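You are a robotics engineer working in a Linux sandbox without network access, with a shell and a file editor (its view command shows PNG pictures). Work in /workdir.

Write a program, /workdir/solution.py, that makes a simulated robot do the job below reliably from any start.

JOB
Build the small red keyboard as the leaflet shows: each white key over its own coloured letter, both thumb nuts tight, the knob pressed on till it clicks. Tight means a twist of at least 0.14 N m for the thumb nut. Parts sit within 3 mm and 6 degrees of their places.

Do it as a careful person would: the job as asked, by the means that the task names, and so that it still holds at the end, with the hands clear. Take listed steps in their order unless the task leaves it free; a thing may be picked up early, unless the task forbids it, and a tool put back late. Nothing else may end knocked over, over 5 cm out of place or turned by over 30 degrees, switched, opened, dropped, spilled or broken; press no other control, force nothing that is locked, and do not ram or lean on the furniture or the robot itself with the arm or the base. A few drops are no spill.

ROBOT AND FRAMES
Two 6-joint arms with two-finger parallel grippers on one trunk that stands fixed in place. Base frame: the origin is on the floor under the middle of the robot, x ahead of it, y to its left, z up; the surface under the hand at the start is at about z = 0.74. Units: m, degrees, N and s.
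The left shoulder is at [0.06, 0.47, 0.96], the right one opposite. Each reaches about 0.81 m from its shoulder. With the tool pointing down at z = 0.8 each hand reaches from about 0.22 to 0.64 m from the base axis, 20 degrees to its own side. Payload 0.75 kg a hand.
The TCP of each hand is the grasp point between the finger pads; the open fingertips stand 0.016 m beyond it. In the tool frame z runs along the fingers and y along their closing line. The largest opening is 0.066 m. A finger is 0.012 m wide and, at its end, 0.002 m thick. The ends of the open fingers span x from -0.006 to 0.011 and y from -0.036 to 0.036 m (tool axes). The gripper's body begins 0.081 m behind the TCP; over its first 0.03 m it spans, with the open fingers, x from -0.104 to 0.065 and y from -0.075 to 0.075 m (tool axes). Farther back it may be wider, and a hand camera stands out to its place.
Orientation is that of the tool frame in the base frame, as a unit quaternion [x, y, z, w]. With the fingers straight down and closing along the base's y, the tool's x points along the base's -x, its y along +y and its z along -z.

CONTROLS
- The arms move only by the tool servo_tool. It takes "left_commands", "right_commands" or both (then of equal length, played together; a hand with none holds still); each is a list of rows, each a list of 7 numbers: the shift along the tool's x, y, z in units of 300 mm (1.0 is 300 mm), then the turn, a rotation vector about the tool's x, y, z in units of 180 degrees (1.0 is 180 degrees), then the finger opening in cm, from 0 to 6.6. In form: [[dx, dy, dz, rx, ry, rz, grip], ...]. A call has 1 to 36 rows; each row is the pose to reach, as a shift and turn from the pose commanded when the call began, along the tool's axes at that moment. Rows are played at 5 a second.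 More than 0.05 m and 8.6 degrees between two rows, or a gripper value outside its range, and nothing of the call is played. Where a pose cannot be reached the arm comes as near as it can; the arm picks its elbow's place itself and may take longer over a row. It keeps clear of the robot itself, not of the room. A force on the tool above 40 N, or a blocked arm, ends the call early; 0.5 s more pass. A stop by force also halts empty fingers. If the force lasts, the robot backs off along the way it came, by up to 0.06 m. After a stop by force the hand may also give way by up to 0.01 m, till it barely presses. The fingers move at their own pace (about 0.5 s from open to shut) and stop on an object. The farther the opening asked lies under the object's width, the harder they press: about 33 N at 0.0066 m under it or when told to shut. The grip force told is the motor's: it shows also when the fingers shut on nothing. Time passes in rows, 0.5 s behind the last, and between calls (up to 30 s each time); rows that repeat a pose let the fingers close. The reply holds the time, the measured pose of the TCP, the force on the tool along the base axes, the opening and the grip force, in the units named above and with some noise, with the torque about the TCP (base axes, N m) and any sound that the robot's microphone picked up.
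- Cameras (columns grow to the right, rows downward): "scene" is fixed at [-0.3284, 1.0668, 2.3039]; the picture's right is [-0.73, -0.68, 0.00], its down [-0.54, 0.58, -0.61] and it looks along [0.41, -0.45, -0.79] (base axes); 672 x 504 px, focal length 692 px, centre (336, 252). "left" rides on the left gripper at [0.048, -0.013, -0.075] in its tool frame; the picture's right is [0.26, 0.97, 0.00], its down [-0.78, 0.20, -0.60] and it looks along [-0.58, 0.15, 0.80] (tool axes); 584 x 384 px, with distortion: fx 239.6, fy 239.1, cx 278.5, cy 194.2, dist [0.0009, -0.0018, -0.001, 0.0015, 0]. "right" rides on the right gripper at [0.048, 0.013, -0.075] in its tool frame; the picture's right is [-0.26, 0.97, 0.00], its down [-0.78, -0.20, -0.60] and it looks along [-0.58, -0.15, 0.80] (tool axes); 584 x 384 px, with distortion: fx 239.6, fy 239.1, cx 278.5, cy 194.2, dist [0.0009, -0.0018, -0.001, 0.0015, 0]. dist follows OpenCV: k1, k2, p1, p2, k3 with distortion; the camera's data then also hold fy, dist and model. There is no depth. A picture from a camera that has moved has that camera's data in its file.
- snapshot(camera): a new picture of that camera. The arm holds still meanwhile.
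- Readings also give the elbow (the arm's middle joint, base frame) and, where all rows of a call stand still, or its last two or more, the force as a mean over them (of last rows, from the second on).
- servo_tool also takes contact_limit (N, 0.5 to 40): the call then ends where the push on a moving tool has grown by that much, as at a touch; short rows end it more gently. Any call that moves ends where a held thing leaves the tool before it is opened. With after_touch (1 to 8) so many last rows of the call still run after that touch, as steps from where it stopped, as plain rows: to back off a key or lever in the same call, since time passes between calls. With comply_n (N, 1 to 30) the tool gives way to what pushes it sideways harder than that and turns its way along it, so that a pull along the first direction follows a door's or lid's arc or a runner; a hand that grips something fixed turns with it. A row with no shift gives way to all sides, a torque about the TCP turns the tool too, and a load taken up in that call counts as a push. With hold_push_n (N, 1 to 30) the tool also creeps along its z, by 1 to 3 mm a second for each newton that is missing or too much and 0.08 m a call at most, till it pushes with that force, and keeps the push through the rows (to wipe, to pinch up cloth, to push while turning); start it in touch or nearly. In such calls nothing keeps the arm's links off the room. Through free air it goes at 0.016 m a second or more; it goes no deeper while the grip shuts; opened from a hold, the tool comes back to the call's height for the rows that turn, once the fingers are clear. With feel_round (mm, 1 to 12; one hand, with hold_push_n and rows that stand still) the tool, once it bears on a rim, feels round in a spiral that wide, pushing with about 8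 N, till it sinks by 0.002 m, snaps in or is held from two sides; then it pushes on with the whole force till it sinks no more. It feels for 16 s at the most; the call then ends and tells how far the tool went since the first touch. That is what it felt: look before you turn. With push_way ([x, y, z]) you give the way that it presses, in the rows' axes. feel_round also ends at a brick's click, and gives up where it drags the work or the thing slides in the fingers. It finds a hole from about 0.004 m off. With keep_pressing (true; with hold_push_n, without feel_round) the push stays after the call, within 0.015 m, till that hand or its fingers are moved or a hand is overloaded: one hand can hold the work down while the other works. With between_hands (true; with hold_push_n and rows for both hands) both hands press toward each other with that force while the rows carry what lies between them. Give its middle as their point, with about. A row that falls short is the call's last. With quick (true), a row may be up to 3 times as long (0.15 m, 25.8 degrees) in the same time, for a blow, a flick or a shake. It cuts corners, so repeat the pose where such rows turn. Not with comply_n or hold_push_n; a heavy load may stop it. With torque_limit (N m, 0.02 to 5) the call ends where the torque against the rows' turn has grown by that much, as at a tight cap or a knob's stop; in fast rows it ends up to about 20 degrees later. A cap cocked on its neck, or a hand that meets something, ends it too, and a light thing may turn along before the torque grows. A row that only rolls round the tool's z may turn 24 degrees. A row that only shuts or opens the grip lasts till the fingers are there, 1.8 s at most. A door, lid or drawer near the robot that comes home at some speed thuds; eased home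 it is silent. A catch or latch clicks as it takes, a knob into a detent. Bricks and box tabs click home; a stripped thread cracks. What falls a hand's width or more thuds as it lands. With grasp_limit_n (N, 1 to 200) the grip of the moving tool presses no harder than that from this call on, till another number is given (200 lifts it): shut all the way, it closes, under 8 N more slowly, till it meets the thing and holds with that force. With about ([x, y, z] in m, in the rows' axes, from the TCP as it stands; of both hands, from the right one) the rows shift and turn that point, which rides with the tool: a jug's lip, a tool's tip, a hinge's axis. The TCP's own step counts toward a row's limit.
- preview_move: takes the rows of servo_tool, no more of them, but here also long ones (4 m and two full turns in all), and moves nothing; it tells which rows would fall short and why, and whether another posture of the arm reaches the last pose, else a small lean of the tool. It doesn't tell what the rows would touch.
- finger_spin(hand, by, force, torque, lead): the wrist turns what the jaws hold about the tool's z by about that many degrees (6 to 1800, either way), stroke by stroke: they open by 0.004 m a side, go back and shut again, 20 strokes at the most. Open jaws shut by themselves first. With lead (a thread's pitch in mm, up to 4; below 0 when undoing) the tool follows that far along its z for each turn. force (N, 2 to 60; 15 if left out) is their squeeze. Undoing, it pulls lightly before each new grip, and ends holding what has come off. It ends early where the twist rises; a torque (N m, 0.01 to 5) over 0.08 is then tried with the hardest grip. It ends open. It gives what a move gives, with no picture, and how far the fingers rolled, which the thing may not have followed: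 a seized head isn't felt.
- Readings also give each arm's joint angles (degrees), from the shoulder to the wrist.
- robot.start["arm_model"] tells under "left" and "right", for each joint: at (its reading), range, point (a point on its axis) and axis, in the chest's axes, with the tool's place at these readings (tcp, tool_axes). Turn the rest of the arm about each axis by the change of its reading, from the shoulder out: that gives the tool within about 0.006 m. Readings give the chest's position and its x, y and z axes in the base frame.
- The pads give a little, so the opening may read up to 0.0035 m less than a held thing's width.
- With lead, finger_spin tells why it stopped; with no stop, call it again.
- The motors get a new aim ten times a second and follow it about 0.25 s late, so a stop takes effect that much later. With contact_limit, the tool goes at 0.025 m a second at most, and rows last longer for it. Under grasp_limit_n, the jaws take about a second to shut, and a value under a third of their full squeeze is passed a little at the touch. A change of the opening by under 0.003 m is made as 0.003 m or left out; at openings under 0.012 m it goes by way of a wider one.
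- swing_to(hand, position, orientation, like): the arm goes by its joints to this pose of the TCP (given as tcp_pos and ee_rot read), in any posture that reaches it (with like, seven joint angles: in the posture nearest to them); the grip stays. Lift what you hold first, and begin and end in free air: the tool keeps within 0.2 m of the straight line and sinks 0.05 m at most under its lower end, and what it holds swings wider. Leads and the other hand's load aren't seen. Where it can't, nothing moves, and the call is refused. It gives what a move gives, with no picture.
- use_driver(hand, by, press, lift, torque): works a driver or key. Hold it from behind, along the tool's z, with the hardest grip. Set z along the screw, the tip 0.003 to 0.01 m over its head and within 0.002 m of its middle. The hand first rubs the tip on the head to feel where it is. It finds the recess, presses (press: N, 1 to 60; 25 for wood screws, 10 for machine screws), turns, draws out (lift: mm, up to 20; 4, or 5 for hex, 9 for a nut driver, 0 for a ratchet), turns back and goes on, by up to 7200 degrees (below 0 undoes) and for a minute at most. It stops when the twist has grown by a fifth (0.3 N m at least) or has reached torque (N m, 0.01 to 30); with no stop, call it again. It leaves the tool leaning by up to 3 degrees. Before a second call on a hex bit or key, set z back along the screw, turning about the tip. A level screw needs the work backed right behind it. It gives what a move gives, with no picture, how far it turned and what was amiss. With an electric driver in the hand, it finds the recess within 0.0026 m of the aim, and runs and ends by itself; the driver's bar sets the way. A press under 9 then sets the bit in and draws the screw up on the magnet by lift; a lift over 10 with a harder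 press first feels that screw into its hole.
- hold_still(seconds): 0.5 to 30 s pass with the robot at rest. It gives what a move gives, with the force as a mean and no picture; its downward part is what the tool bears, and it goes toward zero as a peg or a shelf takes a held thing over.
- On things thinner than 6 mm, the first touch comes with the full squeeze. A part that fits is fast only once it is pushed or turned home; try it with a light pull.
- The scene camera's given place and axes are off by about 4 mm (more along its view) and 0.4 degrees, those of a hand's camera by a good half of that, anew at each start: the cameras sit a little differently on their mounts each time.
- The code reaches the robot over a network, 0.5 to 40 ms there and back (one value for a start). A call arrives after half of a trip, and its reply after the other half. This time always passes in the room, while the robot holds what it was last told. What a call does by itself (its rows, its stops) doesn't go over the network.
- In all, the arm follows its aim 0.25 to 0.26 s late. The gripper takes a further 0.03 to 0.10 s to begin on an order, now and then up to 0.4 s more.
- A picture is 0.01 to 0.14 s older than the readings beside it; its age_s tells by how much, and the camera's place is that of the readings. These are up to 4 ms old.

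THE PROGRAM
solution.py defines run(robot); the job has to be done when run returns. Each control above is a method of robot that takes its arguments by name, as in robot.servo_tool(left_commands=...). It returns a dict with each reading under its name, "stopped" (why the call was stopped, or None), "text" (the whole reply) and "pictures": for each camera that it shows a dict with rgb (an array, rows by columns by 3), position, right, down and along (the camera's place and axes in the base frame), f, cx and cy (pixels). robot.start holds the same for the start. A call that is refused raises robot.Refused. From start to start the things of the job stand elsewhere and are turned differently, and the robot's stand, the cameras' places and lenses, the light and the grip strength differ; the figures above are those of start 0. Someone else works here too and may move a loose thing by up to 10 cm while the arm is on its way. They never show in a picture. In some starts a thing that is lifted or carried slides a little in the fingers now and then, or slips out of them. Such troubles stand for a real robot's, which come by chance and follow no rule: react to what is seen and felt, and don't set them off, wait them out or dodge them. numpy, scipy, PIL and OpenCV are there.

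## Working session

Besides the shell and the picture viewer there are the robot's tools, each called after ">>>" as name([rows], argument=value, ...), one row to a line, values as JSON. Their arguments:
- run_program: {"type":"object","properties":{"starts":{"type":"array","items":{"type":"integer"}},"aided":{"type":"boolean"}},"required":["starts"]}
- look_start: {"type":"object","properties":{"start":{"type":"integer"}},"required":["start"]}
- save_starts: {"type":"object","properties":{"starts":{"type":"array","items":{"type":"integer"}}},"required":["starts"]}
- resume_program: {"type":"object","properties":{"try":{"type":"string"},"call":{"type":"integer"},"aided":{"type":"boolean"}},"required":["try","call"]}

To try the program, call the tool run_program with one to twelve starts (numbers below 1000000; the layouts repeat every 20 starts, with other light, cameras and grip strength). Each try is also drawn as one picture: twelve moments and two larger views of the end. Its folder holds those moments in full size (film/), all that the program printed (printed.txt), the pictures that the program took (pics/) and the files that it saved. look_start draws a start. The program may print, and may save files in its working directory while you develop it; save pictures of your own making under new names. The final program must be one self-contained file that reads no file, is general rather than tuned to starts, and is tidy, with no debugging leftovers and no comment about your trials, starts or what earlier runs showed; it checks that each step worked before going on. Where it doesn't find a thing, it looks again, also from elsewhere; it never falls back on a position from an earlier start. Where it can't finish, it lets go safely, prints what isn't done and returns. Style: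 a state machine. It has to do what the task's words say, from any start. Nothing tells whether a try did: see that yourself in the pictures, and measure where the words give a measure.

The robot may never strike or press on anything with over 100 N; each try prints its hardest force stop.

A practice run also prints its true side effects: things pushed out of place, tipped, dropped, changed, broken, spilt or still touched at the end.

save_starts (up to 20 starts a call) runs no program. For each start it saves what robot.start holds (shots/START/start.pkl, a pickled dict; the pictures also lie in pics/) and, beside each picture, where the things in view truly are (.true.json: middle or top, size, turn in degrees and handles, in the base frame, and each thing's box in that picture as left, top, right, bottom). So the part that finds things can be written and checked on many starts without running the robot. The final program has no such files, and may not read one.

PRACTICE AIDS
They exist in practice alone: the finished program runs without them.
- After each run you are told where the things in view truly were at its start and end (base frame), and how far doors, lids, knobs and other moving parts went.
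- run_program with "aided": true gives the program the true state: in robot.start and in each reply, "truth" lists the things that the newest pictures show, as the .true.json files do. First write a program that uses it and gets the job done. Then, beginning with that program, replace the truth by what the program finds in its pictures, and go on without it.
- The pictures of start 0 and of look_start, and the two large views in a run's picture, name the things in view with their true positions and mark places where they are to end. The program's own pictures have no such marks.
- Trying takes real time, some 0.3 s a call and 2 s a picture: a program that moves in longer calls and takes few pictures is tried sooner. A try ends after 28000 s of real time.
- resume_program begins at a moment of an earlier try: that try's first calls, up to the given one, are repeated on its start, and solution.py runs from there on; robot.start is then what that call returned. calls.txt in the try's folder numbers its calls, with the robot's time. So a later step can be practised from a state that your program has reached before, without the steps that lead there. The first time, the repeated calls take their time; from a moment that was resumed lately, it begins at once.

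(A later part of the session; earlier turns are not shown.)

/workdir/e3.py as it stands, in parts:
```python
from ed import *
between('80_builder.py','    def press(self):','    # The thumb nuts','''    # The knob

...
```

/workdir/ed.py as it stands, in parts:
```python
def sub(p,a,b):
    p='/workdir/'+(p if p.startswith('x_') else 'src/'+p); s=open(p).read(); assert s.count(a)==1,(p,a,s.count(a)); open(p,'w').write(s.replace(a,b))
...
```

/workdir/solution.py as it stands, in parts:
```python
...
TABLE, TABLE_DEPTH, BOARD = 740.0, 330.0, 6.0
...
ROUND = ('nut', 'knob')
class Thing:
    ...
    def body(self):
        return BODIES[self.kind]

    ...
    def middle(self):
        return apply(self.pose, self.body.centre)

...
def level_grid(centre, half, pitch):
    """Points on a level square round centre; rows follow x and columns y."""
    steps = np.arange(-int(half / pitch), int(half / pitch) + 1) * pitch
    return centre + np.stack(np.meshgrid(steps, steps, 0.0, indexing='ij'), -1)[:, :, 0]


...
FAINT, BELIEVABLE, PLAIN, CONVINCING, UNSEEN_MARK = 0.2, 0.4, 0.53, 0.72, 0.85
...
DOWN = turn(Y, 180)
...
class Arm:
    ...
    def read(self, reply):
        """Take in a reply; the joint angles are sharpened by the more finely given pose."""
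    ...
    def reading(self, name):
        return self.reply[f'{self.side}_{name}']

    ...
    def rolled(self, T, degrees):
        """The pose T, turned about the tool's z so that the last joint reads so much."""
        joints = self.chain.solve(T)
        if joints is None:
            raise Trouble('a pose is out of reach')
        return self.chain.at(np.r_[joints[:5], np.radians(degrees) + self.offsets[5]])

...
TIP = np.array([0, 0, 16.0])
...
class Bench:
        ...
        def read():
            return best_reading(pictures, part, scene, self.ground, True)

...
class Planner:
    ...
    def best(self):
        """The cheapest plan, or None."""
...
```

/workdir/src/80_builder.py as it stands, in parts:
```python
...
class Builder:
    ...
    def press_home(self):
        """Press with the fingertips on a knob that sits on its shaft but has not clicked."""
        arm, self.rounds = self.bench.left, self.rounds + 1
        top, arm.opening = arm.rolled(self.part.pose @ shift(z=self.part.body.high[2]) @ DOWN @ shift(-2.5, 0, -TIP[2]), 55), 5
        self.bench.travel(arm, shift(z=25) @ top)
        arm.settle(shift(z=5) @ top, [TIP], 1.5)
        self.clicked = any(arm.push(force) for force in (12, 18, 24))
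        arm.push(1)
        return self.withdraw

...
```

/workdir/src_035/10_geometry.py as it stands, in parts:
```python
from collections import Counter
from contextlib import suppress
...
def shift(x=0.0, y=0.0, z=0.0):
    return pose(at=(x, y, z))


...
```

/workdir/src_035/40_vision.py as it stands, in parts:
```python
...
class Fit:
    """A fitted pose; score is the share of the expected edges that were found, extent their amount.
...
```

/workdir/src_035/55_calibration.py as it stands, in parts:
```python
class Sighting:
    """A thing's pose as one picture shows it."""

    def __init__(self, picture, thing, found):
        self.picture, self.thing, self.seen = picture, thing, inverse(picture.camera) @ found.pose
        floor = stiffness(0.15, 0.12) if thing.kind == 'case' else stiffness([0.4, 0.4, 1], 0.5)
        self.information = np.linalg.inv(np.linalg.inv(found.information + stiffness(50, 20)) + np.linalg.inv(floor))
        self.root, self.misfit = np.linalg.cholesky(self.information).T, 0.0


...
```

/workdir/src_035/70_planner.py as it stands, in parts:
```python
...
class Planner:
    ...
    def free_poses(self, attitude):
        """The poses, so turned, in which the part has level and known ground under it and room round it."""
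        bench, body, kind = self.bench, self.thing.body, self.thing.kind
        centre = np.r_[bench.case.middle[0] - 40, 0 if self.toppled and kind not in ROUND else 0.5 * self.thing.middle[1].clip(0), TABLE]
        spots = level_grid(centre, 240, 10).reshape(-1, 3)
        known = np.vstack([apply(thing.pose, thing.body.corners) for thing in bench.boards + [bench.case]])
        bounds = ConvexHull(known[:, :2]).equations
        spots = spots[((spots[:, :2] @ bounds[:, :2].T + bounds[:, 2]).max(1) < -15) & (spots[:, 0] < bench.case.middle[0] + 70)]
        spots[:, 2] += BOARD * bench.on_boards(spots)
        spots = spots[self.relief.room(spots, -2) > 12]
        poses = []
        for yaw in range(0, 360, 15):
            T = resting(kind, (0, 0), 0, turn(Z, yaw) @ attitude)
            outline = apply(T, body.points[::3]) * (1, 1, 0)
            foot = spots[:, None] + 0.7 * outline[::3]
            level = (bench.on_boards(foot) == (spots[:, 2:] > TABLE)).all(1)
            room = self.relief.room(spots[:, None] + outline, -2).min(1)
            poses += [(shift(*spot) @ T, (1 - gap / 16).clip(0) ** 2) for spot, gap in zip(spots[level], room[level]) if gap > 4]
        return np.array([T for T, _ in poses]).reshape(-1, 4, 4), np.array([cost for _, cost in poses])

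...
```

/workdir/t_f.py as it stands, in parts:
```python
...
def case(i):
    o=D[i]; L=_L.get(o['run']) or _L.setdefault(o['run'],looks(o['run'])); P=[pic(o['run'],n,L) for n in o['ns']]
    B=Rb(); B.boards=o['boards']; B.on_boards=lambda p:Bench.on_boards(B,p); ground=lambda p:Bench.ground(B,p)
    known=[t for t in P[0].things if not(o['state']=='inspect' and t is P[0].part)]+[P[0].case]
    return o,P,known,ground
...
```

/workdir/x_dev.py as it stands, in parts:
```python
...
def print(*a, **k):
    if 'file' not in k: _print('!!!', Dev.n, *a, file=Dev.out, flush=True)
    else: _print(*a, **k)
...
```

```bash
cd /workdir; cat src/40_vision.py src/45_search.py
```

```text
# ---------------------------------------------------------------------------
# Vision: a body's pose is fitted to the edges that a picture shows.
# ---------------------------------------------------------------------------

OPPONENT = np.array([[0.33, 0.33, 0.33], [0.7, -0.7, 0.0], [0.4, 0.4, -0.8]])
PROFILE_STEP = 0.5
SCATTER = np.vstack([np.zeros(6), np.random.default_rng(0).normal(size=(47, 6))])


def tone(rgb):
    """Log brightness, redness and yellowness; their differences depend little on light and colour cast."""
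    return np.log(np.maximum(rgb, 0) + 12.0) @ OPPONENT.T


class Picture:
    """A picture with its camera's pose and the things that hide a part of it."""

    def __init__(self, data, camera, hidden=()):
        self.rgb = np.asarray(data['rgb'], np.float32)
        self.size = np.array(self.rgb.shape[1::-1])
        self.focal = np.array([data['f'], data.get('fy', data['f'])], float)
        self.centre = np.array([data['cx'], data['cy']], float)
        self.distortion = np.array(data.get('dist', np.zeros(5)), float)
        self.camera, self.hidden, self.mask = camera, list(hidden), None

    @property
    def eye(self):
        return self.camera[:3, 3]

    def bent(self, flat):
        k1, k2, p1, p2, k3 = self.distortion
        x, y = np.clip(flat[..., 0], -2, 2), np.clip(flat[..., 1], -2, 2)
        r2 = x * x + y * y
        radial = r2 * (k1 + r2 * (k2 + r2 * k3))
        return np.stack([x * radial + 2 * p1 * x * y + p2 * (r2 + 2 * x * x),
                         y * radial + 2 * p2 * x * y + p1 * (r2 + 2 * y * y)], -1)

    def project(self, points):
        local = (points - self.eye) @ self.camera[:3, :3]
        flat = local[..., :2] / np.maximum(local[..., 2:], 1e-3)
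        return (flat + self.bent(flat)) * self.focal + self.centre

    def rays(self, pixels):
        flat = (pixels - self.centre) / self.focal
        flat = flat - self.bent(flat)
        return unit(np.concatenate([flat, np.ones_like(flat[..., :1])], -1) @ self.camera[:3, :3].T)

    def inside(self, pixels, margin=3):
        return ((pixels > margin) & (pixels < self.size - 1 - margin)).all(-1)

    def drawn(self, pixels, scene):
        """What a two-dimensional array of pixels should show; glossy black mirrors the ground at a slant."""
        rays = self.rays(pixels).reshape(-1, 3)
        distance, paint, normal, owner = cast(self.eye, rays, list(scene) + self.hidden)
        slanting = (paint == PAINT_INDEX['ebony']) & (normal[:, 2] < 0.5) & ((normal * rays).sum(1) > -0.5)
        paint = np.where(slanting, PAINT_INDEX['sheen'], paint)
        return [a.reshape(pixels.shape[:2] + a.shape[1:]) for a in (distance, paint, normal, owner)]

    def clear(self):
        """At a quarter of the size: 1 where the hand leaves the view free."""
        if self.mask is None:
            pixels = 4.0 * np.stack(np.meshgrid(*map(np.arange, self.size // 4)), -1)
            self.mask = np.float32(self.drawn(pixels, [])[3] < 0)
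        return self.mask

    def colours(self, pixels, image=None):
        """Colours at a two-dimensional array of pixels."""
        return cv2.remap(self.rgb if image is None else image, pixels.astype(np.float32), None,
                         cv2.INTER_CUBIC, borderMode=cv2.BORDER_REPLICATE)


class Edges:
    """The points on a body's edges that should show in a picture, and the edges seen near each of them."""

    def __init__(self, picture, body, T, others, reach):
        self.picture = picture
        self.choose(body, T, others, reach)
        if len(self.points):
            self.search(reach)

    def choose(self, body, T, others, reach):
        picture = self.picture
        points = apply(T, body.points)
        sight = points - picture.eye
        facing = np.einsum('nkj,nj->nk', body.normals @ T[:3, :3].T, sight) < 0
        pixels = picture.project(points)
        along = (picture.project(points + 0.1 * body.directions @ T[:3, :3].T) - pixels) / 0.1
        distinct = ~body.tiny | (reach <= np.maximum(3, 3 * picture.focal[0] / np.linalg.norm(sight, axis=1)))
        showing = np.where(body.outline, facing.sum(1) == 1, facing.any(1)) & distinct
        index = np.flatnonzero(showing & picture.inside(pixels))
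        across = unit(along[index])[:, ::-1] * (1, -1)
        probes = pixels[index, None] + np.array([0, -1.3, 1.3, -4, 4])[:, None] * across[:, None]
        distance, paint, normal, owner = picture.drawn(probes, [(body, T)] + list(others))
        own_distance = np.linalg.norm(sight[index], axis=1)
        covered = (owner > 0) & (distance < own_distance[:, None] - 3)
        same_paint = paint[:, 1] == paint[:, 2]
        folded = (normal[:, 1] * normal[:, 2]).sum(1) < 0.9
        keep = ((distance[:, 0] > own_distance - 1) & ~covered.any(1) & (~same_paint | folded)
                & (owner[:, 1:3] == 0).any(1))
        self.index = index[keep]
        self.points, self.pixels, self.across = body.points[self.index], pixels[self.index], across[keep]
        self.paints, self.rising = paint[keep, 1:3], normal[keep, 1:3, 2:].clip(0)
        spacing = np.linalg.norm(along[self.index], axis=1) * body.lengths[self.index]
        mirrored = (self.paints == PAINT_INDEX['sheen']).any(1) & (self.paints != PAINT_INDEX['ebony']).all(1)
        self.weight = np.minimum(1, spacing / 4) * np.where(same_paint[keep] | mirrored, 0.25, 1.0)

    def search(self, reach):
        steps = np.arange(-reach - 4, reach + 4.1, PROFILE_STEP)
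        line = self.pixels[:, None] + steps[:, None] * self.across[:, None]
        beside = self.across[:, None, ::-1] * (1, -1)
        profile = np.mean([self.picture.colours(line + k * beside) for k in (-1, 0, 1)], axis=0)
        slope = ndimage.gaussian_filter1d(profile, 1.4, axis=1, order=1, mode='nearest') / PROFILE_STEP
        size = np.linalg.norm(slope, axis=2)
        sharp = slope - 0.8 * ndimage.gaussian_filter1d(profile, 5, axis=1, order=1, mode='nearest') / PROFILE_STEP
        change = (sharp / (ndimage.gaussian_filter1d(profile, 3, axis=1) + 20)) @ OPPONENT.T
        likeness = 0
        bare = self.paints[..., None] == 0
        for ground, glare in product(('table', 'board'), (0, 1)):
            colours = PAINT_COLOURS[self.paints] * (0.6 + 0.4 * self.rising) + glare * GLOSS[self.paints, None] * self.rising
            contrast = np.diff(tone(np.where(bare, 0.85 * np.array(PAINTS[ground]), colours)), axis=1)
            agreement = np.clip(0.4 + (unit(change) * unit(contrast)).sum(2), 0.05, 1)
            agreement = np.where(np.linalg.norm(contrast, axis=2) > 0.3, agreement, 0.7)
            likeness = np.maximum(likeness, agreement * (1 - 0.4 * glare))
        strength = (change ** 2).sum(2)
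        strength = likeness * strength / (strength + 0.035 ** 2)
        before, here, after = size[:, :-2], size[:, 1:-1], size[:, 2:]
        peak = (here > before) & (here >= after) & (np.abs(steps[1:-1]) <= reach)
        peak &= here > 0.4 * ndimage.maximum_filter1d(size, 11, axis=1)[:, 1:-1]
        strength = np.where(peak & self.picture.inside(line[:, 1:-1], 1), strength[:, 1:-1], 0)
        place = steps[1:-1] + PROFILE_STEP * np.clip(0.5 * (before - after) / (before + after - 2 * here - 1e-9), -1, 1)
        best = np.argsort(-strength, axis=1)[:, :4]
        self.places, self.strengths = np.take_along_axis(place, best, 1), np.take_along_axis(strength, best, 1)

    def jacobian(self, T):
        """Pixels across each edge for a twist of the body in its own frame."""
        to_camera = inverse(self.picture.camera) @ T
        local = apply(to_camera, self.points)
        scaled = self.across * self.picture.focal / local[:, 2:]
        gradient = np.c_[scaled, -(scaled * local[:, :2]).sum(1) / local[:, 2]] @ to_camera[:3, :3]
        return np.c_[gradient, np.cross(self.points, gradient)]


class Fit:
    """A fitted pose; score is the share of the expected edges that were found, extent their amount.

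    Ends is that share among the edges that run across the body's y.
    """

    def __init__(self, T, information=np.zeros((6, 6)), score=0.0, extent=0.0, ends=0.0):
        self.pose, self.information, self.score, self.extent, self.ends = T, information, score, extent, ends


def attraction(off, strengths, spread):
    """For each point: how far off its likely edge lies (pixels), and how sure that edge is."""
    chance = strengths * np.exp(-0.5 * (off / spread) ** 2)
    total = chance.sum(-1)
    return (chance * off).sum(-1) / (total + 1e-12), total / (total + 0.15)


def fit(pictures, body, guess, prior, others=(), reach=10):
    """Fit a body's pose within reach pixels of a guess; prior is the information on its lying there."""
    T = guess
    for reach, draws in ((reach, SCATTER), (5, SCATTER[:16]), (3, SCATTER[:1])):
        views = [view for view in (Edges(picture, body, T, others, reach) for picture in pictures) if len(view.points)]
        if not views:
            return Fit(guess)
        J, weight, places, strengths = map(np.concatenate, zip(*(
            (view.jacobian(T), view.weight, view.places, view.strengths) for view in views)))
        squares, strayed = (J[:, :, None] * J[:, None]).reshape(-1, 36), to_twist(inverse(guess) @ T)
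        leeway = prior + (weight @ squares).reshape(6, 6) / weight.sum() / (reach / 3) ** 2
        twists = draws @ np.linalg.inv(np.linalg.cholesky(leeway))
        for spread in np.geomspace(max(reach / 4, 1), 0.8, 9):
            miss, sure = attraction(places - (twists @ J.T)[..., None], strengths, spread)
            trust = weight * sure / (0.5 + 0.5 * spread) ** 2
            information = (trust @ squares).reshape(-1, 6, 6)
            pull = (trust * miss) @ J - (twists + strayed) @ prior
            twists = twists + np.linalg.solve(information + prior, pull[..., None])[..., 0]
        best = np.argmax(sure @ weight - 0.5 * ((twists + strayed) @ prior * (twists + strayed)).sum(1))
        T = T @ from_twist(twists[best])
    crosswise = weight * np.concatenate([np.abs(body.directions[view.index, 1]) < 0.7 for view in views]) + 1e-9
    return Fit(T, information[best], np.average(sure[best], weights=weight), weight.sum(), np.average(sure[best], weights=crosswise))


# ---------------------------------------------------------------------------
# Searching: pictures are laid flat and compared with drawings of a body.
# ---------------------------------------------------------------------------

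def tone_cue(*weights):
    return lambda rgb: tone(rgb) @ weights


# For each paint: the number that sets it off from what lies round it, and by how much at the least.
CUES = {'ivory': (tone_cue(1, 0, -0.8), 0.3), 'ebony': (tone_cue(-1, -1, -0.8), 0.4), 'brass': (tone_cue(0, -1, 1), 0.3),
        'walnut': (tone_cue(0, 1, -0.45), 0.045), 'lacquer': (tone_cue(0, 1, 0), 0.2), 'board': (tone_cue(0, 1, 1), 0.2)}


def level_grid(centre, half, pitch):
    """Points on a level square round centre; rows follow x and columns y."""
    steps = np.arange(-int(half / pitch), int(half / pitch) + 1) * pitch
    return centre + np.stack(np.meshgrid(steps, steps, 0.0, indexing='ij'), -1)[:, :, 0]


def flattened(pictures, grid):
    """The colours that pictures show on a grid of points, steep and near views first, and where any shows."""
    colours, total = np.zeros(grid.shape, np.float32), np.zeros(grid.shape[:2], np.float32)
    for picture in pictures:
        pixels, sight = picture.project(grid), grid - picture.eye
        distance = np.linalg.norm(sight, axis=-1)
        clear = picture.colours(pixels / 4, picture.clear()) > 0.9
        weight = (clear & picture.inside(pixels, 1) & (sight[..., 2] < -0.5 * distance)) * (200 / distance) ** 4
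        colours += weight[..., None] * picture.colours(pixels)
        total += weight
    return colours / (total[..., None] + 1e-9), total > 0


def likeness_map(view, seen, drawing, weight):
    """For each shift of a drawing over a view: how well the two agree, from 0 to 1."""
    def slide(image, kernel):
        return cv2.matchTemplate(np.float32(image), np.float32(kernel), cv2.TM_CCORR)

    weight, view = weight / weight.sum(), view * seen
    drawing = drawing - (weight * drawing).sum()
    share = np.maximum(slide(seen, weight), 1e-3)
    view_mean, drawing_mean = slide(view, weight) / share, slide(seen, weight * drawing) / share
    joint = slide(view, weight * drawing) - share * view_mean * drawing_mean
    view_spread = slide(view * view, weight) - share * view_mean ** 2
    drawing_spread = (weight * drawing ** 2).sum()
    return joint / np.sqrt((np.maximum(view_spread, 0) + 0.1 * drawing_spread) * drawing_spread + 1e-9)


def grown(mask, steps):
    return cv2.dilate(np.uint8(mask), cv2.getStructuringElement(cv2.MORPH_ELLIPSE, (2 * round(steps) + 1,) * 2)) > 0


def plan_view(grid, scene):
    """The paints and heights of a scene, seen from far above a grid; the paint is 0 where there is nothing."""
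    eye = grid.mean((0, 1)) + 1e5 * Z
    rays = unit(grid - eye).reshape(-1, 3)
    distance, paint = cast(eye, rays, scene)[:2]
    return paint.reshape(grid.shape[:2]), (eye[2] + distance * rays[:, 2]).reshape(grid.shape[:2])


def matches(pictures, body, poses, span, pitch, known=()):
    """Slide a body, in each of some poses with a common middle, up to span mm over the level.

    Known things that are in its way or have its paint are ignored. Gives (likeness, pose) for each local best, the best first.
    """
    corners, middle, cue = apply(poses[0], body.corners), apply(poses[0], body.centre), CUES[body.paint][0]
    centre = np.r_[middle[:2], corners[:, 2].max() - body.relief]
    half = pitch * np.ceil((np.linalg.norm(corners - middle, axis=1).max() + 8) / pitch)
    grid = level_grid(centre, half + span, pitch)
    colours, seen = flattened(pictures, grid)
    paint, height = plan_view(grid, known)
    ignored = (height > corners[:, 2].min() + 5) | (paint == PAINT_INDEX[body.paint])
    view, seen = cue(colours), seen & ~grown(ignored, 3 / pitch)
    shades = cue(PAINT_COLOURS)
    shades[0] = shades[0] if body.paint == 'board' else shades[:2].mean()
    maps = []
    for T in poses:
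        paint = plan_view(level_grid(centre, half, pitch), [(body, T)])[0]
        maps.append(likeness_map(view, seen, shades[paint], grown(paint > 0, 7 / pitch)))
    best, which = np.max(maps, axis=0), np.argmax(maps, axis=0)
    peaks = np.argwhere((best == ndimage.maximum_filter(best, 2 * int(10 / pitch) + 1)) & (best > 0.2))
    found = [(best[i, j], shift(*pitch * ((i, j) - np.array(best.shape) // 2)) @ poses[which[i, j]]) for i, j in peaks]
    return sorted(found, key=lambda match: -match[0])


def turned_about_middle(body, T, angles):
    return [turned_about(apply(T, body.centre), turn(Z, angle)) @ T for angle in angles]


def level_guesses(pictures, thing, span, angle):
    """Where the case or a board seems to be, up to span mm and some degrees from its pose."""
    poses = turned_about_middle(thing.body, thing.pose, np.arange(-angle, angle + 1, 4))
    return [thing.pose] + [T for _, T in matches(pictures, thing.body, poses, span, 4)[:2]]


def aim_guesses(picture, T):
    """Where a pose would seem to be if the camera were aimed somewhat otherwise than it reads."""
    return [picture.camera @ turn(X, up) @ turn(Y, across) @ inverse(picture.camera) @ T
            for up, across in product(np.arange(-7.5, 8, 2.5), repeat=2)]


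def find_case(picture, guesses, scene=()):
    """The case's fit from the best of some guesses, or None."""
    fits = [fit([picture], BODIES['case'], T, stiffness(15, 3), scene, reach=12) for T in guesses]
    best = max(fits, key=lambda found: found.score * min(found.extent, 100))
    best = fit([picture], BODIES['case'], best.pose, stiffness(8, 2), scene)
    return best if best.score > 0.62 and best.extent > 60 else None
```

```bash
cd /workdir; cat src/[0-9]*.py > solution.py; cat > unused.py <<'EOF'
import ast,re,collections
s=open('solution.py').read(); t=ast.parse(s)
names=collections.Counter(re.findall(r'[A-Za-z_]\w*',s))
defs=set()
for n in ast.walk(t):
    if isinstance(n,(ast.FunctionDef,ast.ClassDef)): defs.add(n.name)
    if isinstance(n,ast.Name) and isinstance(n.ctx,ast.Store): defs.add(n.id)
    if isinstance(n,ast.Attribute) and isinstance(n.ctx,ast.Store): defs.add(n.attr)
    if isinstance(n,ast.alias): defs.add(n.asname or n.name)
    if isinstance(n,ast.arg): defs.add(n.arg)
print([d for d in defs if names[d]<2])
import builtins
loads={n.id for n in ast.walk(t) if isinstance(n,ast.Name) and isinstance(n.ctx,ast.Load)}
print('undefined',[x for x in loads if x not in defs and not hasattr(builtins,x)])
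print('longest',sorted(map(len,s.splitlines()))[-8:], sum(len(l)>130 for l in s.splitlines()))
print(re.findall(r'.*(?:truth|open\(|pickle|debug|trial|start \d).*',s))
EOF
python unused.py
```

```text
[]
undefined ['trouble']
longest [129, 129, 129, 129, 129, 131, 133, 137] 3
[]
```

```bash
cd /workdir; cat > e4.py <<'EOF'
from ed import *
sub('10_geometry.py','from collections import Counter','''"""Build the small red keyboard: eight white keys, five black keys, the rail, two thumb nuts and the knob.

The hands' cameras first look at the case from several sides, which calibrates the arms, and then at the loose parts.
The left hand builds each part in, under sight; the right hand brings what the left cannot reach. The job itself is the
state machine Builder at the end of the file.
"""

from collections import Counter''')
sub('55_calibration.py','class Sighting:','''# ---------------------------------------------------------------------------
# Calibration: all pictures of a thing have to agree on where it is.
# ---------------------------------------------------------------------------

class Sighting:''')
sub('40_vision.py','''    return Fit(T, information[best], np.average(sure[best], weights=weight), weight.sum(), np.average(sure[best], weights=crosswise))
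''','''    score, ends = (np.average(sure[best], weights=weights) for weights in (weight, crosswise))
    return Fit(T, information[best], score, weight.sum(), ends)
''')
sub('70_planner.py','''        centre = np.r_[bench.case.middle[0] - 40, 0 if self.toppled and kind not in ROUND else 0.5 * self.thing.middle[1].clip(0), TABLE]
        spots = level_grid(centre, 240, 10).reshape(-1, 3)
''','''        side = 0 if self.toppled and kind not in ROUND else 0.5 * self.thing.middle[1].clip(0)
        spots = level_grid(np.r_[bench.case.middle[0] - 40, side, TABLE], 240, 10).reshape(-1, 3)
''')
sub('80_builder.py','''        top, arm.opening = arm.rolled(self.part.pose @ shift(z=self.part.body.high[2]) @ DOWN @ shift(-2.5, 0, -TIP[2]), 55), 5
''','''        top = arm.rolled(self.part.pose @ shift(z=self.part.body.high[2]) @ DOWN @ shift(-2.5, 0, -TIP[2]), 55)
        arm.opening = 5
''')
EOF
python e4.py; cat src/[0-9]*.py > solution.py; python unused.py; awk 'length>129{print FILENAME": "FNR": "$0}' src/*.py; python -c "import solution"; rm -rf src_039; cp -r src src_039; cp solution.py solution_039.py
```

```text
[]
undefined ['trouble']
longest [128, 128, 129, 129, 129, 129, 129, 131] 1
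[]
src/60_bench.py: 216:                 if reading.score > FAINT and best.score < PLAIN and len(examined) < 4 and not any(map(suspect.overlaps, examined)):
```

```bash
cd /workdir; cat > e5.py <<'EOF'
from ed import *
sub('60_bench.py','''                if reading.score > FAINT and best.score < PLAIN and len(examined) < 4 and not any(map(suspect.overlaps, examined)):
''','''                if best.score >= PLAIN or len(examined) == 4:
                    break
                if reading.score > FAINT and not any(map(suspect.overlaps, examined)):
''')
EOF
python e5.py; cat src/[0-9]*.py > solution.py; python unused.py; python -c "import solution"; rm -rf src_039; cp -r src src_039; cp solution.py solution_039.py; tail -5 solution.py
```

```text
[]
undefined ['trouble']
longest [128, 128, 128, 129, 129, 129, 129, 129] 0
[]
            self.bench.park(arm)


def run(robot):
    Builder(robot).run()
```

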